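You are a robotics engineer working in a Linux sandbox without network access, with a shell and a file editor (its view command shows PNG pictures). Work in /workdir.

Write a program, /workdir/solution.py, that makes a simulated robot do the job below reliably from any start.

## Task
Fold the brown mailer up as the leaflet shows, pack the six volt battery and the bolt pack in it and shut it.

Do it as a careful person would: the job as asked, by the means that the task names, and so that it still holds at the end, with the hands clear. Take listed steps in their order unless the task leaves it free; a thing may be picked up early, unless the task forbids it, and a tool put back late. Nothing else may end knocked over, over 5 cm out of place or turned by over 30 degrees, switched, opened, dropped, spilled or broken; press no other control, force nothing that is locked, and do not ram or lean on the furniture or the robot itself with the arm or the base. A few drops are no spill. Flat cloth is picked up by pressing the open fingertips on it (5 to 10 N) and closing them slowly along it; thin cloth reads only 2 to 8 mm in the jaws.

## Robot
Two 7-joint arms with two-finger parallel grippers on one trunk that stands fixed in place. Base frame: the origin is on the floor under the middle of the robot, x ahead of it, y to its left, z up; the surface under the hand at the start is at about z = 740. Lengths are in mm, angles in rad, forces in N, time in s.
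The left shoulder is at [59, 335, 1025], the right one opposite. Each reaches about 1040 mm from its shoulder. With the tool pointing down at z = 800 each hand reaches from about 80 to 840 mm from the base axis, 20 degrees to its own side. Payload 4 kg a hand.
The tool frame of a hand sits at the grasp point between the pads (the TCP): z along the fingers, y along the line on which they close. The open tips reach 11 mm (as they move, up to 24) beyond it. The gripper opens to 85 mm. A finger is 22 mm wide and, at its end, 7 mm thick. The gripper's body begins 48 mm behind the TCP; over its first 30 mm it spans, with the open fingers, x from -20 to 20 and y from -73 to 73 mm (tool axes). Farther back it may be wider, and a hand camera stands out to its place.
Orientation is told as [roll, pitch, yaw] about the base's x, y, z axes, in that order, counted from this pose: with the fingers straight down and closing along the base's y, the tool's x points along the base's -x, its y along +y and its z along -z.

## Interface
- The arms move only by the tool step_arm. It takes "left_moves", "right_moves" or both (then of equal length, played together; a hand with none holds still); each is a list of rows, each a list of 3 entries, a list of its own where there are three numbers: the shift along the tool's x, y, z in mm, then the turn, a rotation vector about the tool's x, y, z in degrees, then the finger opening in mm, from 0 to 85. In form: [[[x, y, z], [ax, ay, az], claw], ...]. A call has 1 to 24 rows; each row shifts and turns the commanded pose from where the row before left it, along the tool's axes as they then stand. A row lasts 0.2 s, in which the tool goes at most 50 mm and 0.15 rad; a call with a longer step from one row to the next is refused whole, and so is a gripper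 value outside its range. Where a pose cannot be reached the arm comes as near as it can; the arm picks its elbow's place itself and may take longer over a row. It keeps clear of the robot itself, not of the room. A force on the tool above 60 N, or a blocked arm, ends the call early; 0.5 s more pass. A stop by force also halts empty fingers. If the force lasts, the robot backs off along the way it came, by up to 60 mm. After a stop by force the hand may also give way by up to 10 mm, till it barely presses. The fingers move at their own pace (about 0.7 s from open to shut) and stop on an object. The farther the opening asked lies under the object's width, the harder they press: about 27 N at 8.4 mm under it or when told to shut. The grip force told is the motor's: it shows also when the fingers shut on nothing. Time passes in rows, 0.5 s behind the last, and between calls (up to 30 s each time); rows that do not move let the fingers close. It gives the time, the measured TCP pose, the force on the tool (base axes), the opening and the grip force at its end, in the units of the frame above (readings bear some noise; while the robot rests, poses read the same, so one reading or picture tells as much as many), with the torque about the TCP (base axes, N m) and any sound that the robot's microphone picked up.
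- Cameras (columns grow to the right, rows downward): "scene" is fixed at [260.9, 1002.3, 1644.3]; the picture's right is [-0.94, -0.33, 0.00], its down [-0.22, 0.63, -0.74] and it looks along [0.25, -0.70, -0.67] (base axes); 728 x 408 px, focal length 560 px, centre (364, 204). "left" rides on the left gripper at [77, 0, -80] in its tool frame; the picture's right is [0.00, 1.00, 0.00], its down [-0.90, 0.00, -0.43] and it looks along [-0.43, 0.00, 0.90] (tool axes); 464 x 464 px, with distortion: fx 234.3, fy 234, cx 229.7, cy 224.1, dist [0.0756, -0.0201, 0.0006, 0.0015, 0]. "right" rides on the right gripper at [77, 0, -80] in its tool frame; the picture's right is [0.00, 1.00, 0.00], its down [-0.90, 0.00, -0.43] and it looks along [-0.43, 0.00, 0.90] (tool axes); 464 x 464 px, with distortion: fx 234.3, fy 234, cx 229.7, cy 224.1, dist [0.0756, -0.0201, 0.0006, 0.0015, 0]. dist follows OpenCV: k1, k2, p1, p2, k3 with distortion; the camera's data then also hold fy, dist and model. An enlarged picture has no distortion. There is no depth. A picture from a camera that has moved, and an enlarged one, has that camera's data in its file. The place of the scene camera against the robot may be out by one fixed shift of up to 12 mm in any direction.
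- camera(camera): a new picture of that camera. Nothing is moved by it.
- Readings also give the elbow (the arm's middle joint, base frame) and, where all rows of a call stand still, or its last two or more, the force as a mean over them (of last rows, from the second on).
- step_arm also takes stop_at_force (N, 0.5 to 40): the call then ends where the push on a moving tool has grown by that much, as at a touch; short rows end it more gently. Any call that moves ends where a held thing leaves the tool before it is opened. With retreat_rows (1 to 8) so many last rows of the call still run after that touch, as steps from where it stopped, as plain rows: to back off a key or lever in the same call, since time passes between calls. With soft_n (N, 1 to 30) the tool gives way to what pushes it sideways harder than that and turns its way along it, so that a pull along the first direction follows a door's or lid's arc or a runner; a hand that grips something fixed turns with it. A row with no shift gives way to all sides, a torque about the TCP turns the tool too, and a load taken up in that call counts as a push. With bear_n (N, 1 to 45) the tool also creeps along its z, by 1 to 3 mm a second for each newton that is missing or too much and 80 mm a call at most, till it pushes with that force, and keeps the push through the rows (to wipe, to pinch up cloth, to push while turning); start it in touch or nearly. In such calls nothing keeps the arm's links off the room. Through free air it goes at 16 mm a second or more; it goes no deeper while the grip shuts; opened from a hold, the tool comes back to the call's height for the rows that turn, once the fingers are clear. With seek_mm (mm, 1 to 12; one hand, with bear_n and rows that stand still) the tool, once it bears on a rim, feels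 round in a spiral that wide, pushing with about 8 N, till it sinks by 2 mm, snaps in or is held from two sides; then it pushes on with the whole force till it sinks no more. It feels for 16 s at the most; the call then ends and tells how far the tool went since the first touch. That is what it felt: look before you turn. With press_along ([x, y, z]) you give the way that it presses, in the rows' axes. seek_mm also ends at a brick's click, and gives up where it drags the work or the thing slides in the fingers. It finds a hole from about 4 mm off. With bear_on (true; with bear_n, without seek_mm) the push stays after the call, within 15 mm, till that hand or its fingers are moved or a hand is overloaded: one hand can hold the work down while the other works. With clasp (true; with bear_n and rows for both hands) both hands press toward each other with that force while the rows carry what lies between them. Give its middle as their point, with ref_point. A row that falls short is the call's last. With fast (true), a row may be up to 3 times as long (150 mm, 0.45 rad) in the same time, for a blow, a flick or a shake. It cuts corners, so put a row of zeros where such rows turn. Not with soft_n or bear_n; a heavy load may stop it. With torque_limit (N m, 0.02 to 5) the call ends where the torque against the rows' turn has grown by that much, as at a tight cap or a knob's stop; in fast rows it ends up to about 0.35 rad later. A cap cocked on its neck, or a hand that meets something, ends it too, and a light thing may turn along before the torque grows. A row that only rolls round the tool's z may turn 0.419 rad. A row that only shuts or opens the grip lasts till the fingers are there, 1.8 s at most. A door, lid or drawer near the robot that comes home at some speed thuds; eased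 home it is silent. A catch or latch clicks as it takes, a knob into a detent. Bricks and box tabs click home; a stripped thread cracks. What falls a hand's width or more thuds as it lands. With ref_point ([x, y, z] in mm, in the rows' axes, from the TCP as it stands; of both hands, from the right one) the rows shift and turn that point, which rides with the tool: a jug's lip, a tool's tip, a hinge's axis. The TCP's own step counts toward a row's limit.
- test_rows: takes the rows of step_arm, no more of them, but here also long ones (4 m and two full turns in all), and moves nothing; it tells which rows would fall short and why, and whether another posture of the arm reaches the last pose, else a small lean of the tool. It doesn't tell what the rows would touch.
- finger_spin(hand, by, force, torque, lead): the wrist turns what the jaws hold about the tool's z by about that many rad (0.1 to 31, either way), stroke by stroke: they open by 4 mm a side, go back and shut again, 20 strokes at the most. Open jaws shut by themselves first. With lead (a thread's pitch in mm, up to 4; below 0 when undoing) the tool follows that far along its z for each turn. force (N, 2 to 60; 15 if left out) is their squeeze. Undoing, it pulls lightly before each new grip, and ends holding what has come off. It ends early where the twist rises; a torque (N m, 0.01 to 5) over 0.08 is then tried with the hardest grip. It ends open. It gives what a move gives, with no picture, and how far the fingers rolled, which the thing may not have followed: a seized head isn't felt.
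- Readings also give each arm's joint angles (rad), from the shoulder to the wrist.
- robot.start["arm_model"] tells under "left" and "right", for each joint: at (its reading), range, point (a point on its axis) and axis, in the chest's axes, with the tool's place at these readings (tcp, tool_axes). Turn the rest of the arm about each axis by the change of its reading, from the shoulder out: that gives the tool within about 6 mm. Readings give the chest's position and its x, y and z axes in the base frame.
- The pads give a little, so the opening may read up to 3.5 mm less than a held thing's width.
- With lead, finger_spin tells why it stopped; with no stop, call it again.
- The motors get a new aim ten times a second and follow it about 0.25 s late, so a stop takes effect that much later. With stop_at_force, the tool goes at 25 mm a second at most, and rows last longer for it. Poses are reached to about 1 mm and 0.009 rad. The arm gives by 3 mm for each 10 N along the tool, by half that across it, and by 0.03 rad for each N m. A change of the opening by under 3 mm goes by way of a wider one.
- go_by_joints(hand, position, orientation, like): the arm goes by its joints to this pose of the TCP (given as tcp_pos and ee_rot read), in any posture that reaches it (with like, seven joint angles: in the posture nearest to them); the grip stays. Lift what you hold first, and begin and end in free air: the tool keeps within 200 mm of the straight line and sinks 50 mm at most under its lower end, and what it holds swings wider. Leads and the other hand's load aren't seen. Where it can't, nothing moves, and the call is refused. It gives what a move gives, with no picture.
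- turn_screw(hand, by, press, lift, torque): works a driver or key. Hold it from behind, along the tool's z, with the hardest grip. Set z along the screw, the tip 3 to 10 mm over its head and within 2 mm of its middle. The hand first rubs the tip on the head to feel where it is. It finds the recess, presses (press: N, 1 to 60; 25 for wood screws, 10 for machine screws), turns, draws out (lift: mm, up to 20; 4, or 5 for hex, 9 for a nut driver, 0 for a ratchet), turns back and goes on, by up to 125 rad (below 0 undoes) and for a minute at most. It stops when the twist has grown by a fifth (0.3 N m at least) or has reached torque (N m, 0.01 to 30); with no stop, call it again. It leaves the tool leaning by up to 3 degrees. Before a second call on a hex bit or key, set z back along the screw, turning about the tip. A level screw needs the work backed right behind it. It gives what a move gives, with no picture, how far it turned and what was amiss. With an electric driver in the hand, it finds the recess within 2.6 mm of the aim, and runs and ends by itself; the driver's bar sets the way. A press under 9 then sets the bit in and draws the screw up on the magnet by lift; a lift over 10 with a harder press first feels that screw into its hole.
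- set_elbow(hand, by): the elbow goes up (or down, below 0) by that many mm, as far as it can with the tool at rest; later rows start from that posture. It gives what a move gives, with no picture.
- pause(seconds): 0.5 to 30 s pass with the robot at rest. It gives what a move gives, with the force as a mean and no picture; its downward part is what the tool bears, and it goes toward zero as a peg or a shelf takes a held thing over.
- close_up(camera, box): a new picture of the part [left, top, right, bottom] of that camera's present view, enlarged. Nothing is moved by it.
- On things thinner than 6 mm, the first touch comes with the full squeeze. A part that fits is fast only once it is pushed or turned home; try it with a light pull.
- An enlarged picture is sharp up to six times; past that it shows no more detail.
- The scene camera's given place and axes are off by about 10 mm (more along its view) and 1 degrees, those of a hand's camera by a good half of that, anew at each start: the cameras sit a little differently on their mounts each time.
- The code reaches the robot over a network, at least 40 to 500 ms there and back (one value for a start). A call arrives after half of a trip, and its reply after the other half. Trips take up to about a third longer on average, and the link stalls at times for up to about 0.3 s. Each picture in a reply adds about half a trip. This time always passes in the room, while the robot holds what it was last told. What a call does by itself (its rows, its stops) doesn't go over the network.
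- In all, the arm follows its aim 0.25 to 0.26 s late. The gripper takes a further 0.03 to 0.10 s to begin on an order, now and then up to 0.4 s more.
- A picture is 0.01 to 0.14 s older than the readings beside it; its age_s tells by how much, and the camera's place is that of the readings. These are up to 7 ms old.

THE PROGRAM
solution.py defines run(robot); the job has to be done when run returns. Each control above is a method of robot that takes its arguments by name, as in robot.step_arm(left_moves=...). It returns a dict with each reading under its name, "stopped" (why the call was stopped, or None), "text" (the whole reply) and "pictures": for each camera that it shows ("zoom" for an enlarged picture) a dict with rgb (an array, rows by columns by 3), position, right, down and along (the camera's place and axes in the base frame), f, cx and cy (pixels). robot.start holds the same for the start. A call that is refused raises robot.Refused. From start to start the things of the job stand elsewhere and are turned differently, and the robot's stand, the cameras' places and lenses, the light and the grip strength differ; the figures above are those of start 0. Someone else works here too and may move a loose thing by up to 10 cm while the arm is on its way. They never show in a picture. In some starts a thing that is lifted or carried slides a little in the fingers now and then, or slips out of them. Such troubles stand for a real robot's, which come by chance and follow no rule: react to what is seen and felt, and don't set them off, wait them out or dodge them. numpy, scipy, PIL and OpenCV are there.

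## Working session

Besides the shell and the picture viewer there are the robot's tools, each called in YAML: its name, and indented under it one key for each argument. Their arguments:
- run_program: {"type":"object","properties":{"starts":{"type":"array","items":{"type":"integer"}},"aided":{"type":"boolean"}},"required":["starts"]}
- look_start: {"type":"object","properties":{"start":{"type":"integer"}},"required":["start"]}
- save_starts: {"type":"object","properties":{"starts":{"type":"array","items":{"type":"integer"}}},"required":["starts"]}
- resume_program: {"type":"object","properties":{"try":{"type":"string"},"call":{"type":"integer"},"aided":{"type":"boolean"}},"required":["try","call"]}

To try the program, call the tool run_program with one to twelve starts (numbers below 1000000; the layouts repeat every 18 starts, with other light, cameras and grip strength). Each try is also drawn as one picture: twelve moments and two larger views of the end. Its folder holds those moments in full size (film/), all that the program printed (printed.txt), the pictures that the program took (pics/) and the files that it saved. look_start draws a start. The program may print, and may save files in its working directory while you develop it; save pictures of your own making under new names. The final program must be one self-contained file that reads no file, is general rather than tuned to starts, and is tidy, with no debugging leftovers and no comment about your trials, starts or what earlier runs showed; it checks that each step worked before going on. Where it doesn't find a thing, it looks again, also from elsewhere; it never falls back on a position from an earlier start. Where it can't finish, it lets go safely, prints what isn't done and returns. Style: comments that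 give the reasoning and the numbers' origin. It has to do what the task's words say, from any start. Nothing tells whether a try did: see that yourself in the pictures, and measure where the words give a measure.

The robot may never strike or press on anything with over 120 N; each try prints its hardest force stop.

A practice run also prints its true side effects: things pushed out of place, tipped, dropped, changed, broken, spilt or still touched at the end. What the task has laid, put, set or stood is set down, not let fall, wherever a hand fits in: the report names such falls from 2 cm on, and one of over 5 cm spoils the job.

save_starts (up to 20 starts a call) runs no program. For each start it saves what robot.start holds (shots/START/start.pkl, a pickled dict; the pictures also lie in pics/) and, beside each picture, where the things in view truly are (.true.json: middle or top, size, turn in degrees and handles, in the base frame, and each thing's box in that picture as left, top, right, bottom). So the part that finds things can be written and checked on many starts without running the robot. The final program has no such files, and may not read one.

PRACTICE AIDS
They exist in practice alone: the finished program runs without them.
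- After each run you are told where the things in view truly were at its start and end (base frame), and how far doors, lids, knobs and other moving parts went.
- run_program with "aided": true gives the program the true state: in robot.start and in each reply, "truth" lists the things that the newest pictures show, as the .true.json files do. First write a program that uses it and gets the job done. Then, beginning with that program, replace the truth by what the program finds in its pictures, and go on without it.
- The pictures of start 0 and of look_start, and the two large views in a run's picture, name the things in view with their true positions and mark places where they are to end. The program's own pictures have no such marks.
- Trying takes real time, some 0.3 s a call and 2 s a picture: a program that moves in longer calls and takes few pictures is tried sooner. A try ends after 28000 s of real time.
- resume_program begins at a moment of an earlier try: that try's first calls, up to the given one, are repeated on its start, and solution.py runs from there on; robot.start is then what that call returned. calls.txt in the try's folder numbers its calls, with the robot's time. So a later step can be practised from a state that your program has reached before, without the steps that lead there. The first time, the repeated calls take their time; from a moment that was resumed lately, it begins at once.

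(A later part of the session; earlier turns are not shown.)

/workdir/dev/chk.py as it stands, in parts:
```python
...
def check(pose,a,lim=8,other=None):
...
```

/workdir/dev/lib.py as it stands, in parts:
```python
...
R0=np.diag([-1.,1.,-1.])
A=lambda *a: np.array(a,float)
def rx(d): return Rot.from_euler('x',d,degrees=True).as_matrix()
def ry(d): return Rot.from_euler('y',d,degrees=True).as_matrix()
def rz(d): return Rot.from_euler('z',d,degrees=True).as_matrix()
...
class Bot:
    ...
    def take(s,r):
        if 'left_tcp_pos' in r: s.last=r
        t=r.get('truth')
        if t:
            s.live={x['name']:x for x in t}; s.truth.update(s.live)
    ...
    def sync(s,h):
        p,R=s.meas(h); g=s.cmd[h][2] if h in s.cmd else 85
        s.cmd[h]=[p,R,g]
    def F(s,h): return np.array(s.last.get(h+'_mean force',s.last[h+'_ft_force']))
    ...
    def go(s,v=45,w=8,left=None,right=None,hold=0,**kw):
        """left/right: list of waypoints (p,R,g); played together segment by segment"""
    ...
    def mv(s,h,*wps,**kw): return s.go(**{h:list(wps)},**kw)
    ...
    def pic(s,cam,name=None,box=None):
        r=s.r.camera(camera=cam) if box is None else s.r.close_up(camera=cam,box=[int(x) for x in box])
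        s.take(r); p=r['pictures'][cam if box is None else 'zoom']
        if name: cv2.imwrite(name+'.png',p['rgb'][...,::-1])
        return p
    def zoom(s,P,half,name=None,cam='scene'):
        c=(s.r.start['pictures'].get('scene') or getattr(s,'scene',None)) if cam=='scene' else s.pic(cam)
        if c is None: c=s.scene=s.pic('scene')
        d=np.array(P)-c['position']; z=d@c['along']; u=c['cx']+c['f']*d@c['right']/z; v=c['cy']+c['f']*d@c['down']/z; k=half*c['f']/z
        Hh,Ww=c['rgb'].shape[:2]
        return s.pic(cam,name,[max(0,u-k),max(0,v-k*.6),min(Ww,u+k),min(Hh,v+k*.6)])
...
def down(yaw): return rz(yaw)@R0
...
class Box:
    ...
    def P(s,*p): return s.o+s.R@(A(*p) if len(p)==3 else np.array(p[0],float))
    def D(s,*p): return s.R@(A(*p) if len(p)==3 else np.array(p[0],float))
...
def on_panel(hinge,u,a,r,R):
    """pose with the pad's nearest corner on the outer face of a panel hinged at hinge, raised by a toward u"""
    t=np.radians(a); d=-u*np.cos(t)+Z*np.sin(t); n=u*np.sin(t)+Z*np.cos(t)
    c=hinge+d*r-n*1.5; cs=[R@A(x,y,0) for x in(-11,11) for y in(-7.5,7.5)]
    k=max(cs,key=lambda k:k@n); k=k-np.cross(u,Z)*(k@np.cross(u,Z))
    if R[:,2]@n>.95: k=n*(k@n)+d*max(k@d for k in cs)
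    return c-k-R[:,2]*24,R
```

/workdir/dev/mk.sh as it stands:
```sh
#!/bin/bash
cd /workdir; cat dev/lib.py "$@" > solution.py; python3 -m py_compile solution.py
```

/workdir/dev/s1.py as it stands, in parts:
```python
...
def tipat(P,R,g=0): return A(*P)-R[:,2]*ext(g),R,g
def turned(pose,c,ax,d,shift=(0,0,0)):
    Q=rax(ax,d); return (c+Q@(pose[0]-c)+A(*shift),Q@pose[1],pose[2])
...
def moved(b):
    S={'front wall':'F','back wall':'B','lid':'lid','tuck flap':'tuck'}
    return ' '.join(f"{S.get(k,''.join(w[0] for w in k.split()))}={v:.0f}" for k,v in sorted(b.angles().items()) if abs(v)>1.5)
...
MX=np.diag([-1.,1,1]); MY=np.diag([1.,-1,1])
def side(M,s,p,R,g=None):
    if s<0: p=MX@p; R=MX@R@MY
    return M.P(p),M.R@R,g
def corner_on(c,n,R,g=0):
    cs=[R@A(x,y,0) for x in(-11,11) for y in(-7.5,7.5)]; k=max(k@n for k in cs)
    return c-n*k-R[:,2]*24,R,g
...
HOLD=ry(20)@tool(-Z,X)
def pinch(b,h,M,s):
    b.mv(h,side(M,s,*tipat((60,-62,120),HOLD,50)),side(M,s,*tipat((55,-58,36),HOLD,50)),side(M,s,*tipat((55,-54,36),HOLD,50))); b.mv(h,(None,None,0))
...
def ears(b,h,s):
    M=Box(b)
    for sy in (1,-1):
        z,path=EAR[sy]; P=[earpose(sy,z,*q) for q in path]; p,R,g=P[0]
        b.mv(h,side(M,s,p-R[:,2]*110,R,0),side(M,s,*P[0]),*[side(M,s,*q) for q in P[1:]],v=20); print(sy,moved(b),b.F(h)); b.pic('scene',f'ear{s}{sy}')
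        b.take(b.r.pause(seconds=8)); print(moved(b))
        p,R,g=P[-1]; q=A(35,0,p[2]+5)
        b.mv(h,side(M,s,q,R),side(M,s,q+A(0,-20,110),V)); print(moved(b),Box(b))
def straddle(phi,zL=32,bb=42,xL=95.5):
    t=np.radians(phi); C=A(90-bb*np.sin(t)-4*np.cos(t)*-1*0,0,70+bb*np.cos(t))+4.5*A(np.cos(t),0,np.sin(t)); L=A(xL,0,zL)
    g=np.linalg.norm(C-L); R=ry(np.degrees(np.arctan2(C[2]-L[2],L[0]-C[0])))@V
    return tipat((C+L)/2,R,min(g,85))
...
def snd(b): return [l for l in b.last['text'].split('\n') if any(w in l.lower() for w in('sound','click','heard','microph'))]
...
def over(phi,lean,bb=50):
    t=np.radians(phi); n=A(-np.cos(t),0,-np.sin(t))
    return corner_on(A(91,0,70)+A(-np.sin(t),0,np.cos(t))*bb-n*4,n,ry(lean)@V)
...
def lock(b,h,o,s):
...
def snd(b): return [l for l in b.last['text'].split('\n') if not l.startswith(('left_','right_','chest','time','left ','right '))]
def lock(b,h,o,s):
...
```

View /workdir/runs/024_start14/film.png

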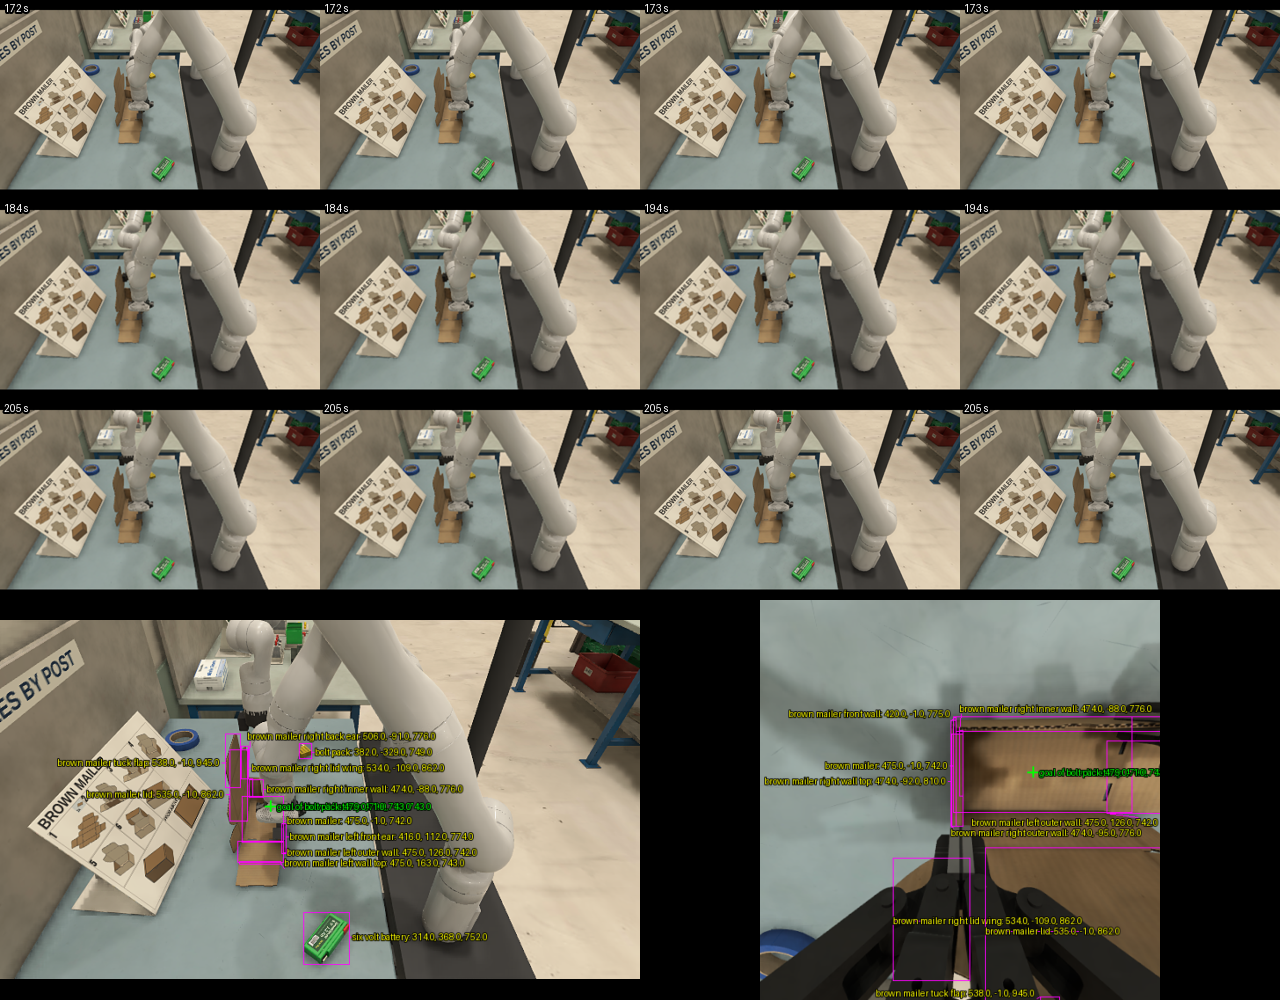

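```bash
cd /workdir; cat runs/024_start14/printed.txt; cat shots/14/pics/000_scene.true.json | python3 -c "
import json,sys
d=json.load(sys.stdin)
for t in (d if isinstance(d,list) else d.get('things',d)): print(t)
" | cut -c1-400; nproc; free -g
```

```text
STOP stopped in row 1 (right hand): the held thing left the tool; the commanded pose is now the
26 B=87 F=90 riw=62 row=89 rwt=98 [ 1.2 -0.1  3. ] 26.4 1.7 []
22 B=87 F=90 riw=68 row=89 rwt=95 [-1.4  2.3 -5.4] 24.4 7.4 []
18 B=87 F=91 riw=87 row=89 rwt=81 [-0.2  1.4 -6.6] 19.5 6.5 []
14 B=87 F=91 riw=99 row=89 rwt=74 [-0.5  0.9 -8.7] 16.0 6.1 []
STOP stopped in row 1 (right hand): the held thing left the tool; the commanded pose is now the
10 B=87 F=91 low=2 riw=109 row=90 rwt=69 [ 0.5 -2.4 -6.8] 10.2 4.5 []
5 B=87 F=91 low=2 riw=111 row=90 rwt=69 [ 1.3 -3.9 -1.6] 9.2 12.0 []
0 B=87 F=91 low=2 riw=111 row=90 rwt=69 [ 0.  -3.8 -1.5] 9.2 12.4 []
30 B=87 F=91 low=2 riw=111 row=90 rwt=69 [ 1.7 -3.6  0. ] 9.2 12.4 []
22 B=87 F=91 riw=111 row=90 rwt=69 [-1.4 -7.9 10. ] 9.2 11.6 []
14 B=87 F=89 riw=100 row=90 rwt=80 [-2.  -8.3 19.5] 9.4 12.8 ['heard: click, click']
8 B=87 F=89 riw=100 row=90 rwt=81 [-1.3 -8.2 20.5] 9.4 13.6 []
open B=87 F=89 riw=99 row=90 rwt=81 [-0.1 -0.4 -0.2] 39.6 0.0 []
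8 B=87 F=89 riw=99 row=90 rwt=81 [-1.  -0.5  6. ] 0.0 20.5 []
25 B=87 F=89 riw=89 row=90 rwt=91 [-4.  -2.8 22.2] 0.0 20.0 []
end B=87 F=89 riw=89 row=90 rwt=90 [-0.8  0.   0.2] 0.0 24.6 []
{'name': 'brown mailer', 'centre': [422.0, 74.0, 741.0], 'size': [186.0, 108.0, 3.0], 'yaw': -173.0, 'tilt': 0, 'foot_top_z': [740.0, 743.0], 'box': [282, 226, 364, 268]}
{'name': 'six volt battery', 'centre': [314.0, 368.0, 752.0], 'size': [97.0, 50.0, 24.0], 'yaw': 53.0, 'tilt': 0, 'foot_top_z': [740.0, 764.0], 'box': [345, 332, 397, 391]}
{'name': 'brown mailer inside', 'top': [422.0, 70.0, 743.0], 'size': [142.0, 81.0], 'yaw': -173.0}
{'name': 'bolt pack', 'centre': [382.0, -329.0, 749.0], 'size': [66.0, 40.0, 18.0], 'yaw': -57.0, 'tilt': 0, 'foot_top_z': [740.0, 758.0], 'box': [332, 139, 354, 157]}
{'name': 'brown mailer left lid wing', 'centre': [549.0, -86.0, 741.0], 'handles': [[576.0, -93.0, 741.0]], 'moves': 'turns', 'axis': [0.12, -0.99, 0.0], 'pivot': [524.0, -88.0, 741.0], 'now': 0.0, 'shut_open': [90.0, 0.0], 'box': [266, 190, 287, 214]}
{'name': 'brown mailer left front ear', 'centre': [525.0, 174.0, 741.0], 'handles': [[543.0, 172.0, 741.0]], 'moves': 'turns', 'axis': [0.12, -0.99, 0.0], 'pivot': [500.0, 173.0, 741.0], 'now': -0.0, 'shut_open': [90.0, 0.0], 'box': [259, 268, 283, 292]}
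{'name': 'brown mailer lid', 'centre': [443.0, -99.0, 741.0], 'moves': 'turns', 'axis': [-0.99, -0.12, 0.0], 'pivot': [436.0, -47.0, 741.0], 'now': -0.0, 'shut_open': [90.0, 0.0], 'box': [287, 183, 351, 214]}
{'name': 'brown mailer tuck flap', 'centre': [452.0, -181.0, 741.0], 'handles': [[455.0, -204.0, 741.0]], 'moves': 'turns', 'axis': [-0.99, -0.12, 0.0], 'pivot': [449.0, -151.0, 741.0], 'now': -0.0, 'shut_open': [90.0, 0.0], 'box': [289, 171, 345, 188]}
{'name': 'brown mailer front wall', 'centre': [411.0, 161.0, 741.0], 'moves': 'turns', 'axis': [0.99, 0.12, 0.0], 'pivot': [415.0, 128.0, 741.0], 'now': 0.0, 'shut_open': [90.0, 0.0], 'box': [282, 259, 367, 292]}
{'name': 'brown mailer left back ear', 'centre': [545.0, 2.0, 741.0], 'handles': [[563.0, 8.0, 741.0]], 'moves': 'turns', 'axis': [0.12, -0.99, 0.0], 'pivot': [522.0, -3.0, 741.0], 'now': 0.0, 'shut_open': [90.0, 0.0], 'box': [267, 215, 284, 234]}
{'name': 'brown mailer back wall', 'centre': [432.0, -13.0, 741.0], 'moves': 'turns', 'axis': [-0.99, -0.12, 0.0], 'pivot': [428.0, 21.0, 741.0], 'now': -0.0, 'shut_open': [90.0, 0.0], 'box': [283, 208, 357, 233]}
{'name': 'brown mailer left outer wall', 'centre': [548.0, 89.0, 741.0], 'moves': 'turns', 'axis': [0.12, -0.99, 0.0], 'pivot': [514.0, 85.0, 741.0], 'now': -0.0, 'shut_open': [90.0, 0.0], 'box': [250, 233, 282, 271]}
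{'name': 'brown mailer left wall top', 'centre': [585.0, 94.0, 741.0], 'moves': 'turns', 'axis': [0.12, -0.99, 0.0], 'pivot': [582.0, 93.0, 741.0], 'now': 0.0, 'shut_open': [90.0, 0.0], 'box': [247, 236, 253, 270]}
{'name': 'brown mailer right lid wing', 'centre': [336.0, -112.0, 741.0], 'handles': [[312.0, -125.0, 741.0]], 'moves': 'turns', 'axis': [-0.12, 0.99, 0.0], 'pivot': [361.0, -107.0, 741.0], 'now': 0.0, 'shut_open': [90.0, 0.0], 'box': [347, 185, 371, 208]}
{'name': 'brown mailer left inner wall', 'centre': [622.0, 98.0, 741.0], 'handles': [[648.0, 101.0, 741.0]], 'moves': 'turns', 'axis': [0.12, -0.99, 0.0], 'pivot': [589.0, 94.0, 741.0], 'now': 0.0, 'shut_open': [90.0, 0.0], 'box': [216, 237, 251, 272]}
{'name': 'brown mailer right front ear', 'centre': [298.0, 147.0, 741.0], 'handles': [[281.0, 141.0, 741.0]], 'moves': 'turns', 'axis': [-0.12, 0.99, 0.0], 'pivot': [322.0, 152.0, 741.0], 'now': -0.0, 'shut_open': [90.0, 0.0], 'box': [363, 259, 388, 283]}
2
               total        used        free      shared  buff/cache   available
Mem:               3           0           3           0           0           3
Swap:              0           0           0
```

```bash
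cd /workdir; cat >> dev/lib.py <<'E'
def split(h,R):
    """R = swing @ rz(yaw) @ R0, yaw within the hand's range"""
    z=R[:,2]; ax=np.cross(-Z,z); n=np.linalg.norm(ax); sw=ax/n*np.arctan2(n,-z[2]) if n>1e-9 else ax*0
    Q=Rot.from_rotvec(-sw).as_matrix()@R@R0.T; y=np.degrees(np.arctan2(Q[1,0],Q[0,0]))
    return sw,((y+35)%360-35 if h=='left' else (y-35)%360+35-360)
def swing(b,h,p,R,g=None):
    p0,Ra,g0=b.cmd[h]; s0,y0=split(h,Ra); s1,y1=split(h,R); n=int(max(abs(y1-y0)/40,np.linalg.norm(s1-s0)/.7))+1
    return [(p0+(p-p0)*k/n,Rot.from_rotvec(s0+(s1-s0)*k/n).as_matrix()@down(y0+(y1-y0)*k/n),g) for k in range(1,n+1)]
E
cat > dev/r.py <<'E'
def run(robot):
    b=Bot(robot); b.cmd['left'][2]=0; b.cmd['right'][2]=0; b.pic('scene'); M=Box(b)
    b.mv('left',(None,None,50)); b.sync('left'); p,R,g=b.cmd['left']
    b.mv('left',(p-R[:,2]*130,)); b.mv('left',*swing(b,'left',*side(M,-1,*tipat((190,-30,200),V))))
    b.mv('right',side(M,1,*tipat((90,-12,110),V,45)),side(M,1,*tipat((90,-12,38),V,45))); b.mv('right',(None,None,0)); b.pic('scene','held'); print(moved(b),Box(b))
    ears(b,'left',-1)
    M=Box(b); h,o,s='left','right',-1; R=ry(55)@V; g0=tuple(b.cmd[o])
    b.mv(h,side(M,s,*tipat((200,0,150),R)),side(M,s,*tipat((265,0,60),R)),side(M,s,*tipat((255,0,14),R)))
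    b.mv(o,turned(g0,M.P(-95*s,0,0),M.D(0,-s,0),11)); print(moved(b),[v['centre'] for k,v in b.live.items() if 'inner' in k])
    b.mv(h,side(M,s,*tipat((212,0,14),R)))
    hg=A(93.3,0,1.5)
    b.go(**{h:[side(M,s,*on_panel(hg,-X,22,120,R))],o:[g0]})
    b.mv(o,(None,),hold=4,bear_n=12,bear_on=True,press_along=(b.cmd[o][1].T@-Z).tolist()); print(moved(b),Box(b)); M=Box(b)
    b.mv(h,*[side(M,s,*on_panel(hg,-X,a,120,R)) for a in (35,50,65,80)],*[side(M,s,*over(ph,55-ph/4)) for ph in range(0,111,15)],v=20); print(moved(b),b.F(h))
    b.mv(h,*[side(M,s,*over(ph,55-ph/4,55)) for ph in (75,45)],side(M,s,*tipat((170,0,120),R))); print(moved(b))
    p,R,g=straddle(60,35,40)
    b.mv(h,side(M,s,p+A(85,0,0),R,g),hold=2); b.mv(h,side(M,s,p,R,g),v=20); print(moved(b),b.F(h),g,b.last[h+'_finger_gap'])
    lock(b,h,o,s); b.pic('scene','done'); print(moved(b),Box(b))
E
dev/mk.sh dev/s1.py dev/r.py
```

```text
(no output)
```

resume_program:
  try: "024_start14"
  call: 98
  aided: true

```text
start 14: the program ran to its end; ended at 297 s after 47 calls; force stops 0; side effects: post box right side is still touched; post box right inner is still touched; picture: runs/025_start14/film.png
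truly, at the start (base frame, mm): brown mailer middle [422.0, 74.0, 741.0], turned -173.0 degrees; six volt battery middle [314.0, 368.0, 752.0], turned 53.0 degrees; brown mailer inside top [422.0, 70.0, 743.0], turned -173.0 degrees; bolt pack middle [382.0, -329.0, 749.0], turned -57.0 degrees; brown mailer left lid wing middle [549.0, -86.0, 741.0], turned to 0.0 degrees (shut 90.0, open 0.0); brown mailer left front ear middle [525.0, 174.0, 741.0], turned to -0.0 degrees (shut 90.0, open 0.0); brown mailer lid middle [443.0, -99.0, 741.0], turned to -0.0 degrees (shut 90.0, open 0.0); brown mailer tuck flap middle [452.0, -181.0, 741.0], turned to -0.0 degrees (shut 90.0, open 0.0); brown mailer front wall middle [411.0, 161.0, 741.0], turned to 0.0 degrees (shut 90.0, open 0.0); brown mailer left back ear middle [545.0, 2.0, 741.0], turned to 0.0 degrees (shut 90.0, open 0.0); brown mailer back wall middle [432.0, -13.0, 741.0], turned to -0.0 degrees (shut 90.0, open 0.0); brown mailer left outer wall middle [548.0, 89.0, 741.0], turned to -0.0 degrees (shut 90.0, open 0.0); brown mailer left wall top middle [585.0, 94.0, 741.0], turned to 0.0 degrees (shut 90.0, open 0.0); brown mailer right lid wing middle [336.0, -112.0, 741.0], turned to 0.0 degrees (shut 90.0, open 0.0); brown mailer left inner wall middle [622.0, 98.0, 741.0], turned to 0.0 degrees (shut 90.0, open 0.0); brown mailer right front ear middle [298.0, 147.0, 741.0], turned to -0.0 degrees (shut 90.0, open 0.0)
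truly, at the end (base frame, mm): brown mailer middle [476.0, 2.0, 742.0], turned -90.0 degrees; six volt battery middle [314.0, 368.0, 752.0], turned 53.0 degrees; brown mailer inside top [480.0, 2.0, 743.0], turned -90.0 degrees; bolt pack middle [382.0, -329.0, 749.0], turned -57.0 degrees; brown mailer right wall top middle [477.0, -88.0, 809.0], turned to 92.4 degrees (shut 90.0, open 0.0); brown mailer right inner wall middle [477.0, -85.0, 776.0], turned to 88.0 degrees (shut 90.0, open 0.0); brown mailer right outer wall middle [477.0, -91.0, 776.0], turned to 90.1 degrees (shut 90.0, open 0.0); brown mailer right front ear middle [446.0, -88.0, 774.0], turned to 89.6 degrees (shut 90.0, open 0.0); brown mailer right back ear middle [509.0, -88.0, 776.0], turned to 89.6 degrees (shut 90.0, open 0.0); brown mailer left lid wing middle [539.0, 109.0, 862.0], turned to 0.0 degrees (shut 90.0, open 0.0); brown mailer left wall top middle [476.0, 92.0, 810.0], turned to 93.0 degrees (shut 90.0, open 0.0); brown mailer right lid wing middle [539.0, -105.0, 861.0], turned to 1.3 degrees (shut 90.0, open 0.0); brown mailer front wall middle [422.0, 2.0, 775.0], turned to 89.4 degrees (shut 90.0, open 0.0); brown mailer lid middle [539.0, 2.0, 862.0], turned to -1.3 degrees (shut 90.0, open 0.0); brown mailer back wall middle [532.0, 2.0, 776.0], turned to 86.3 degrees (shut 90.0, open 0.0); brown mailer left outer wall middle [476.0, 95.0, 776.0], turned to 89.6 degrees (shut 90.0, open 0.0)
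truly, parts that move: brown mailer left lid wing turns from 90 (shut) to 0 (open) degrees: 0 at the start, 0 to 0 on the way, 0 at the end; brown mailer left front ear turns from 90 (shut) to 0 (open) degrees: -0 at the start, -9.1 to 158.4 on the way, 90 at the end; brown mailer lid turns from 90 (shut) to 0 (open) degrees: -0 at the start, -1.4 to 1.2 on the way, -1.3 at the end; brown mailer tuck flap turns from 90 (shut) to 0 (open) degrees: -0 at the start, -0 to 0.1 on the way, 0.1 at the end; brown mailer front wall turns from 90 (shut) to 0 (open) degrees: 0 at the start, 0 to 91.2 on the way, 89.4 at the end; brown mailer left back ear turns from 90 (shut) to 0 (open) degrees: 0 at the start, -16.3 to 162.5 on the way, 90.1 at the end; brown mailer back wall turns from 90 (shut) to 0 (open) degrees: -0 at the start, -0 to 87.2 on the way, 86.3 at the end; brown mailer left outer wall turns from 90 (shut) to 0 (open) degrees: -0 at the start, -0 to 90.4 on the way, 89.6 at the end
B=87 F=90 lfe=-9 rbe=90 rfe=90 riw=89 row=90 rwt=91 M(475.0,-1.9,-90.0)
1 B=87 F=89 lbe=162 lfe=-9 rbe=90 rfe=90 riw=89 row=90 rwt=91 [-0.1  1.3 -0.3]
B=87 F=89 lbe=162 lfe=-9 rbe=90 rfe=90 riw=89 row=90 rwt=91
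B=87 F=89 lbe=96 lfe=-9 rbe=90 rfe=90 riw=89 row=90 rwt=91 M(475.0,-1.9,-90.0)
-1 B=87 F=89 lbe=96 lfe=158 rbe=90 rfe=90 riw=89 row=90 rwt=91 [ 1.   0.9 -0.8]
B=87 F=89 lbe=96 lfe=158 rbe=90 rfe=90 riw=89 row=90 rwt=91
B=86 F=89 lbe=96 lfe=94 rbe=90 rfe=90 riw=89 row=90 rwt=91 M(475.0,-1.9,-90.0)
B=86 F=89 lbe=96 lfe=94 rbe=90 rfe=90 riw=90 row=90 rwt=91 [[475.0, -97.0, 777.0], [474.0, 193.0, 798.0]]
B=86 F=89 lbe=96 lfe=94 liw=7 low=18 lwt=8 rbe=90 rfe=90 riw=89 row=90 rwt=91 M(475.0,-0.8,-90.0)
B=86 F=89 lbe=96 lfe=94 liw=11 low=90 lwt=86 rbe=90 rfe=90 riw=89 row=90 rwt=91 [0.1 0.8 1.7]
B=86 F=89 lbe=96 lfe=94 low=45 lwt=41 rbe=90 rfe=90 riw=89 row=90 rwt=91
B=86 F=89 lbe=96 lfe=94 liw=3 low=90 lwt=56 rbe=90 rfe=90 riw=89 row=90 rwt=91 [-0.8  0.3 -0.6] 70.03284357968946 70.5
26 B=86 F=89 liw=62 low=90 lwt=98 riw=89 row=90 rwt=91 [ 1.1 -1.4  1.7] 26.6 0.7 []
22 B=86 F=89 liw=67 low=89 lwt=96 riw=89 row=90 rwt=91 [ 3.5 -1.7 -0.4] 25.2 9.2 []
18 B=86 F=89 liw=84 low=89 lwt=83 riw=89 row=90 rwt=92 [ 1.8 -1.5 -3.2] 20.9 8.0 []
14 B=86 F=89 liw=98 low=89 lwt=74 riw=89 row=90 rwt=92 [ 2.2 -1.7 -5.3] 16.3 7.4 []
10 B=86 F=89 liw=108 low=90 lwt=69 riw=88 row=90 rwt=92 [ 2.  -0.3 -6.6] 10.9 4.5 []
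5 B=86 F=89 liw=110 low=90 lwt=70 riw=88 row=90 rwt=92 [ 2.7  1.  -8.3] 10.0 15.6 []
0 B=86 F=89 liw=110 low=90 lwt=70 riw=88 row=90 rwt=92 [ 0.4  0.2 -8.9] 10.0 29.7 []
30 B=86 F=89 liw=109 low=90 lwt=71 riw=88 row=90 rwt=92 [ 1.1  2.3 -3.9] 9.6 7.6 []
22 B=86 F=89 liw=106 low=90 lwt=74 riw=88 row=90 rwt=92 [0.3 3.5 1.6] 9.6 7.6 []
14 B=86 F=89 liw=100 low=90 lwt=81 riw=88 row=90 rwt=92 [-2.1  6.1 12.4] 9.6 7.7 ['heard: click, click']
8 B=86 F=89 liw=99 low=90 lwt=82 riw=88 row=90 rwt=92 [-1.1  6.3 11.9] 9.6 7.4 []
open B=86 F=89 liw=98 low=90 lwt=82 riw=88 row=90 rwt=92 [ 0.4  0.1 -0.1] 39.9 0.1 []
8 B=86 F=89 liw=98 low=90 lwt=82 riw=88 row=90 rwt=92 [-1.6  0.1  6. ] 0.0 20.2 []
25 B=86 F=89 liw=86 low=90 lwt=94 riw=88 row=90 rwt=92 [-5.4  2.9 22.8] 0.0 20.2 []
end B=86 F=89 liw=86 low=90 lwt=93 riw=88 row=90 rwt=92 [-0.5  0.4 -0.1] 0.0 23.8 []
B=86 F=89 lbe=90 lfe=90 liw=86 low=90 lwt=93 rbe=90 rfe=90 riw=88 row=90 rwt=92 M(476.2,2.1,-89.9)
```

```bash
cd /workdir; cat >> dev/s1.py <<'E'
WING=[(-30,55,-8,58),(-10,55,-4,54),(10,55,0,50),(30,55,8,48),(50,52,15,48),(70,46,22,50),(90,38,27,54),(110,28,28,60),(130,18,25,68),(145,10,22,73),(158,5,20,73)]
def wingpose(a,xl,fl,y,r=38,z=115):
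    t=np.radians(a); d=A(np.cos(t),-np.sin(t),0); n=A(-np.sin(t),-np.cos(t),0)
    return corner_on(A(82,y,z)+d*r-n*1.5,n,rx(fl)@ry(xl)@V)
def wing(b,h,s):
    M=Box(b); P=[wingpose(*q) for q in WING]; p,R,g=P[0]
    b.mv(h,side(M,s,A(215,0,170),R,0),side(M,s,p-R[:,2]*70,R,0),side(M,s,*P[0]))
    for q,w in zip(P[1:],WING[1:]):
        b.mv(h,side(M,s,*q),v=20); print(w[0],few(b),b.F(h))
    b.pic('scene',f'wing{s}'); b.take(b.r.pause(seconds=6)); print(few(b))
    p,R,g=P[-1]
    b.mv(h,side(M,s,A(25,20,p[2]+5),R),side(M,s,A(20,-50,220),V)); print(few(b),Box(b))
def few(b,keep=('B','F','lid','tuck','rlw','llw')): return ' '.join(w for w in moved(b).split() if w.split('=')[0] in keep)
E
cat > dev/r.py <<'E'
def run(robot):
    b=Bot(robot); b.cmd['left'][2]=0; b.cmd['right'][2]=0; b.pic('scene'); M=Box(b)
    wing(b,'left',-1)
    M=Box(b)
    b.mv('right',(None,None,45)); b.sync('right'); b.mv('right',(b.cmd['right'][0]+Z*90,),side(M,1,A(215,0,190),V,0))
    b.mv('left',*swing(b,'left',*side(M,-1,*tipat((60,-62,140),HOLD,50))))
    pinch(b,'left',M,-1); o='left'
    b.mv(o,(None,),hold=4,bear_n=25,bear_on=True,press_along=(b.cmd[o][1].T@-Z).tolist()); b.pic('scene'); print(few(b),Box(b))
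    wing(b,'right',1); b.pic('scene','done'); print(few(b),Box(b))
E
dev/mk.sh dev/s1.py dev/r.py; tail -2 runs/025_start14/calls.txt
cat > tmp/c.py <<'E'
import sys; sys.path.insert(0,'dev')
from chk import *
co=corner_on
exec(open('dev/s1.py').read())
base=dict(F=89,B=86,rfe=90,rbe=90,lfe=90,lbe=90,row=90,low=90,rwt=90,lwt=90,riw=90,liw=90)
for q,lid,B in zip(WING,[0,0,3,6,6,3,0,-5,-12,-15,-15],[86,86,90,90,90,90,90,88,86,86,86]):
    print(q,check(wingpose(*q),dict(base,B=B,lid=lid,rlw=max(0,q[0])),8,other=(lambda p,R,g:(MX@p,MX@R@MY,3))(*tipat((55,-54,36),HOLD))))
E
python3 tmp/c.py
```

```text
144 297.0 s step_arm
145 297.1 s camera
(-30, 55, -8, 58) link+/rlw=7.8 link-/rlw=7.4 other=179
(-10, 55, -4, 54) pad+/rlw=0.0 link+/rlw=1.8 pad-/rlw=0.0 other=177
(10, 55, 0, 50) pad+/rlw=0.0 link+/rlw=6.8 pad-/rlw=0.0 other=172
(30, 55, 8, 48) pad+/rlw=0.0 pad-/rlw=1.8 other=166
(50, 52, 15, 48) pad+/rlw=0.0 pad-/rlw=3.6 other=156
(70, 46, 22, 50) pad+/rlw=0.0 pad-/rlw=5.0 other=142
(90, 38, 27, 54) pad+/rlw=0.0 pad-/rlw=5.9 other=127
(110, 28, 28, 60) pad+/rlw=0.9 pad-/rlw=6.4 other=112
(130, 18, 25, 68) pad+/rlw=2.8 pad-/rlw=7.3 other=87
(145, 10, 22, 73) pad+/rlw=1.5 pad-/rlw=5.0 other=70
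(158, 5, 20, 73) pad+/rlw=1.7 pad-/rlw=4.2 other=62
```

resume_program:
  try: "025_start14"
  call: 145
  aided: true

```text
start 14: the program ran to its end; ended at 363 s after 38 calls; force stops 0; side effects: post box front is still touched; post box left inner is still touched; post box left dust is still touched; picture: runs/026_start14/film.png
truly, at the start (base frame, mm): brown mailer middle [422.0, 74.0, 741.0], turned -173.0 degrees; six volt battery middle [314.0, 368.0, 752.0], turned 53.0 degrees; brown mailer inside top [422.0, 70.0, 743.0], turned -173.0 degrees; bolt pack middle [382.0, -329.0, 749.0], turned -57.0 degrees; brown mailer left lid wing middle [549.0, -86.0, 741.0], turned to 0.0 degrees (shut 90.0, open 0.0); brown mailer left front ear middle [525.0, 174.0, 741.0], turned to -0.0 degrees (shut 90.0, open 0.0); brown mailer lid middle [443.0, -99.0, 741.0], turned to -0.0 degrees (shut 90.0, open 0.0); brown mailer tuck flap middle [452.0, -181.0, 741.0], turned to -0.0 degrees (shut 90.0, open 0.0); brown mailer front wall middle [411.0, 161.0, 741.0], turned to 0.0 degrees (shut 90.0, open 0.0); brown mailer left back ear middle [545.0, 2.0, 741.0], turned to 0.0 degrees (shut 90.0, open 0.0); brown mailer back wall middle [432.0, -13.0, 741.0], turned to -0.0 degrees (shut 90.0, open 0.0); brown mailer left outer wall middle [548.0, 89.0, 741.0], turned to -0.0 degrees (shut 90.0, open 0.0); brown mailer left wall top middle [585.0, 94.0, 741.0], turned to 0.0 degrees (shut 90.0, open 0.0); brown mailer right lid wing middle [336.0, -112.0, 741.0], turned to 0.0 degrees (shut 90.0, open 0.0); brown mailer left inner wall middle [622.0, 98.0, 741.0], turned to 0.0 degrees (shut 90.0, open 0.0); brown mailer right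 front ear middle [298.0, 147.0, 741.0], turned to -0.0 degrees (shut 90.0, open 0.0)
truly, at the end (base frame, mm): brown mailer middle [472.0, 14.0, 741.0], turned -90.0 degrees; six volt battery middle [314.0, 368.0, 752.0], turned 53.0 degrees; brown mailer inside top [476.0, 14.0, 743.0], turned -90.0 degrees; bolt pack middle [382.0, -329.0, 749.0], turned -57.0 degrees; brown mailer left front ear middle [442.0, 100.0, 774.0], turned to 98.6 degrees (shut 90.0, open 0.0); brown mailer front wall middle [419.0, 13.0, 775.0], turned to 91.1 degrees (shut 90.0, open 0.0); brown mailer left inner wall middle [472.0, 111.0, 808.0], turned to 81.7 degrees (shut 90.0, open 0.0); brown mailer left outer wall middle [471.0, 126.0, 770.0], turned to 56.4 degrees (shut 90.0, open 0.0); brown mailer left back ear middle [506.0, 96.0, 776.0], turned to 109.4 degrees (shut 90.0, open 0.0); brown mailer left wall top middle [471.0, 144.0, 802.0], turned to 36.7 degrees (shut 90.0, open 0.0); brown mailer left lid wing middle [516.0, 85.0, 864.0], turned to 116.9 degrees (shut 90.0, open 0.0); brown mailer back wall middle [529.0, 14.0, 776.0], turned to 85.3 degrees (shut 90.0, open 0.0); brown mailer tuck flap middle [549.0, 14.0, 943.0], turned to 0.1 degrees (shut 90.0, open 0.0); brown mailer lid middle [538.0, 14.0, 861.0], turned to -2.5 degrees (shut 90.0, open 0.0); brown mailer right front ear middle [444.0, -77.0, 774.0], turned to 89.5 degrees (shut 90.0, open 0.0); brown mailer right inner wall middle [473.0, -73.0, 776.0], turned to 87.7 degrees (shut 90.0, open 0.0)
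truly, parts that move: brown mailer left lid wing turns from 90 (shut) to 0 (open) degrees: 0 at the start, 0 to 162.9 on the way, 116.9 at the end; brown mailer left front ear turns from 90 (shut) to 0 (open) degrees: -0 at the start, -9 to 158.5 on the way, 98.6 at the end; brown mailer lid turns from 90 (shut) to 0 (open) degrees: -0 at the start, -5.1 to 0.8 on the way, -2.5 at the end; brown mailer tuck flap turns from 90 (shut) to 0 (open) degrees: -0 at the start, -0 to 0.1 on the way, 0.1 at the end; brown mailer front wall turns from 90 (shut) to 0 (open) degrees: 0 at the start, 0 to 91.1 on the way, 91.1 at the end; brown mailer left back ear turns from 90 (shut) to 0 (open) degrees: 0 at the start, 0 to 162.3 on the way, 109.4 at the end; brown mailer back wall turns from 90 (shut) to 0 (open) degrees: -0 at the start, -0 to 91.1 on the way, 85.3 at the end; brown mailer left outer wall turns from 90 (shut) to 0 (open) degrees: -0 at the start, -0 to 90.4 on the way, 56.4 at the end
-10 B=86 F=89 [-0.3  0.3 -0.6]
10 B=90 F=89 llw=8 [ 1.5 -0.6  0.1]
30 B=91 F=89 llw=23 [ 1.7  0.1 -0.1]
50 B=91 F=89 llw=47 [ 2.7  1.  -0.1]
70 B=91 F=89 llw=66 [1.6 0.8 0.3]
90 B=91 F=89 llw=89 [ 1.1  1.  -0.5]
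110 B=91 F=89 llw=104 [0.5 1.2 0.2]
130 B=91 F=89 llw=141 lid=-3 [-1.8  0.8  0.2]
145 B=91 F=89 llw=153 lid=-4 [-1.1  1.6  1.1]
158 B=85 F=89 llw=163 lid=-4 [0.1 1.3 0.2]
B=85 F=89 llw=162 lid=-4
B=85 F=89 llw=96 M(477.8,3.1,-90.1)
B=85 F=91 llw=116 M(470.2,13.2,-90.1)
-10 B=85 F=91 llw=117 rlw=3 [ 1.3 -0.5  0.2]
10 B=85 F=91 llw=120 rlw=19 [ 2.4 -0.1 -1.3]
30 B=85 F=91 llw=120 rlw=39 [ 1.2  0.  -0.5]
50 B=85 F=91 llw=119 rlw=55 [ 0.8  0.2 -0.2]
70 B=85 F=91 llw=119 rlw=71 [ 1.  -0.5 -0.1]
90 B=85 F=91 llw=119 rlw=88 [ 1.  -1.5 -1.1]
110 B=85 F=91 llw=119 rlw=104 [ 0.4 -1.2 -1. ]
130 B=85 F=91 llw=119 lid=-3 rlw=127 [-1.2 -0.4 -0.5]
145 B=85 F=91 llw=119 lid=-5 rlw=146 [-1.8 -0.6 -0.8]
158 B=85 F=91 llw=119 lid=-5 rlw=160 [-1.3 -0.3  0. ]
B=85 F=91 llw=119 lid=-5 rlw=160
B=85 F=91 llw=117 lid=-3 rlw=160 M(472.2,13.7,-89.6)
B=85 F=91 llw=117 lid=-2 rlw=160 M(472.2,13.7,-89.6)
```

```bash
cd /workdir; ls runs/026_start14/film runs/026_start14/pics runs/026_start14 | tr '\n' ' '; cat dev/grid.py; sed -n '145,185p' runs/026_start14/calls.txt | tr '\n' ';'
```

```text
runs/026_start14: calls.txt done.png film film.png pics printed.txt solution.py wing-1.png wing1.png  runs/026_start14/film: 00_204s.png 01_216s.png 02_244s.png 03_258s.png 04_273s.png 05_287s.png 06_298s.png 07_313s.png 08_330s.png 09_341s.png 10_363s.png 11_363s.png  runs/026_start14/pics: 183_scene.json 183_scene.png 184_scene.json 184_scene.png 196_scene.json 196_scene.png 207_scene.json 207_scene.png 219_scene.json 219_scene.png 222_scene.json 222_scene.png import sys,cv2,numpy as np
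# usage: grid.py out cols width files...
out,cols,w=sys.argv[1],int(sys.argv[2]),int(sys.argv[3]); fs=sys.argv[4:]
ims=[]
for f in fs:
    i=cv2.imread(f); i=cv2.resize(i,(w,int(i.shape[0]*w/i.shape[1])),interpolation=cv2.INTER_AREA if w<i.shape[1] else cv2.INTER_CUBIC)
    cv2.putText(i,f.split('/')[-1][:-4],(4,16),0,.55,(0,255,255),2); ims.append(i)
rows=[]
for r in range(0,len(ims),cols):
    x=ims[r:r+cols]; h=max(i.shape[0] for i in x)
    x=[np.pad(i,((0,h-i.shape[0]),(0,0),(0,0))) for i in x]; x=np.hstack(x)
    rows.append(np.pad(x,((0,0),(0,cols*w-x.shape[1]),(0,0))))
cv2.imwrite(out,np.vstack(rows))
145 297.9 s camera;146 298.1 s camera;147 301.9 s step_arm;148 302.7 s step_arm;149 303.6 s step_arm;150 304.6 s step_arm;151 305.4 s step_arm;152 306.4 s step_arm;153 308.2 s step_arm;154 309.2 s step_arm;155 310.3 s step_arm;156 312.1 s step_arm;157 313.0 s step_arm;158 313.1 s camera;159 319.8 s pause;160 321.3 s step_arm;161 322.5 s step_arm;162 324.1 s step_arm;163 329.7 s step_arm;164 332.5 s step_arm;165 333.9 s step_arm;166 339.6 s step_arm;167 341.2 s step_arm;168 341.3 s camera;169 344.4 s step_arm;170 346.0 s step_arm;171 346.8 s step_arm;172 347.6 s step_arm;173 348.5 s step_arm;174 349.5 s step_arm;175 350.7 s step_arm;176 351.9 s step_arm;177 353.0 s step_arm;178 354.1 s step_arm;179 354.9 s step_arm;180 355.0 s camera;181 361.7 s pause;182 363.2 s step_arm;183 363.3 s camera;
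```

View /workdir/runs/026_start14/film.png

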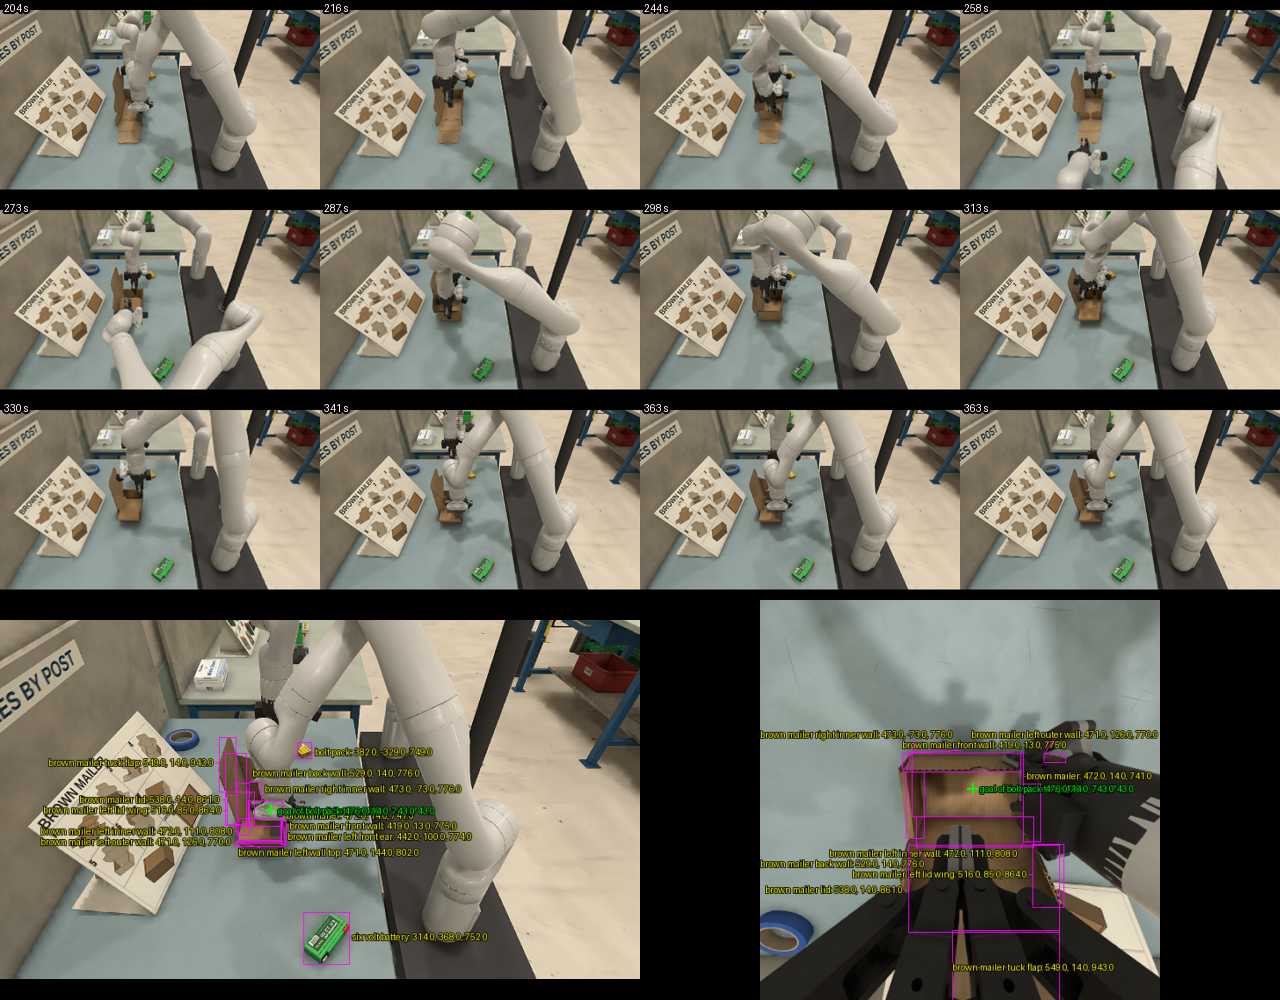

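```bash
cd /workdir; python3 - <<'E'
import cv2,numpy as np
fs=['runs/025_start14/done.png','runs/026_start14/film/05_287s.png','runs/026_start14/pics/184_scene.png','runs/026_start14/pics/196_scene.png','runs/026_start14/film/08_330s.png']
o=[]
for f in fs:
    i=cv2.imread(f); k=i.shape[1]/728; o.append(cv2.resize(i[int(130*k):int(290*k),int(230*k):int(370*k)],(280,320),interpolation=cv2.INTER_CUBIC))
cv2.imwrite('tmp/a.png',np.hstack(o))
E
```

```text
(no output)
```

View /workdir/tmp/a.png

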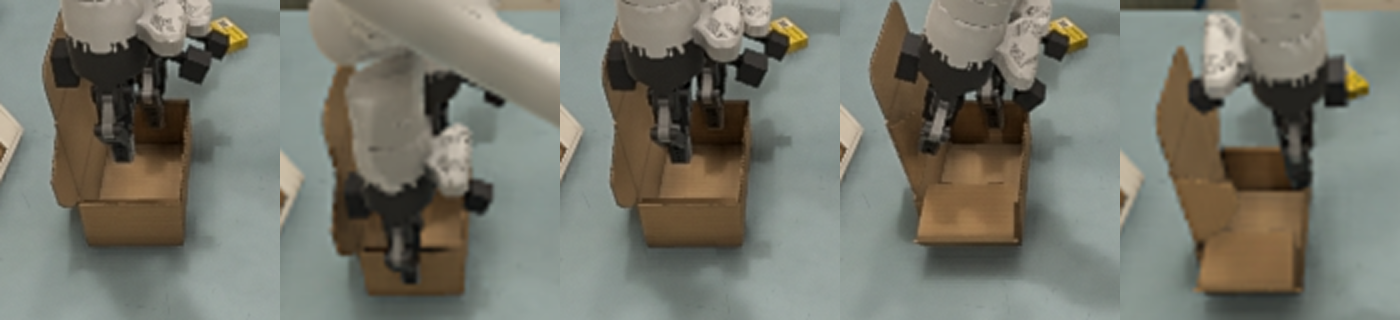

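```bash
cd /workdir; cat >> dev/s1.py <<'E'
def few(b,keep=('B','F','lid','tuck','rlw','llw','liw','low','lwt','lbe','riw')):
    m=b.live.get('brown mailer',{})
    return ' '.join(w for w in moved(b).split() if w.split('=')[0] in keep)+f" {m.get('centre')} t{m.get('tilt')} {snd(b) or ''}"
E
cat > dev/r.py <<'E'
def run(robot):
    b=Bot(robot); b.cmd['left'][2]=0; b.cmd['right'][2]=0; b.pic('scene'); M=Box(b); print(few(b),b.last['right_finger_gap'],b.F('right'))
    h='left';s=-1; P=[wingpose(*q) for q in WING]; p,R,g=P[0]
    for q in (side(M,s,A(215,0,170),R,0),side(M,s,p-R[:,2]*70,R,0),side(M,s,*P[0])): b.mv(h,q); print(few(b),b.F('right'))
    for q,w in zip(P[1:],WING[1:]):
        b.mv(h,side(M,s,*q),v=20); print(w[0],few(b),b.F(h),b.F('right'))
        if w[0] in (30,90,110,130): b.zoom(M.P(-60,0,60),130,f'w{w[0]}')
E
dev/mk.sh dev/s1.py dev/r.py
```

```text
(no output)
```

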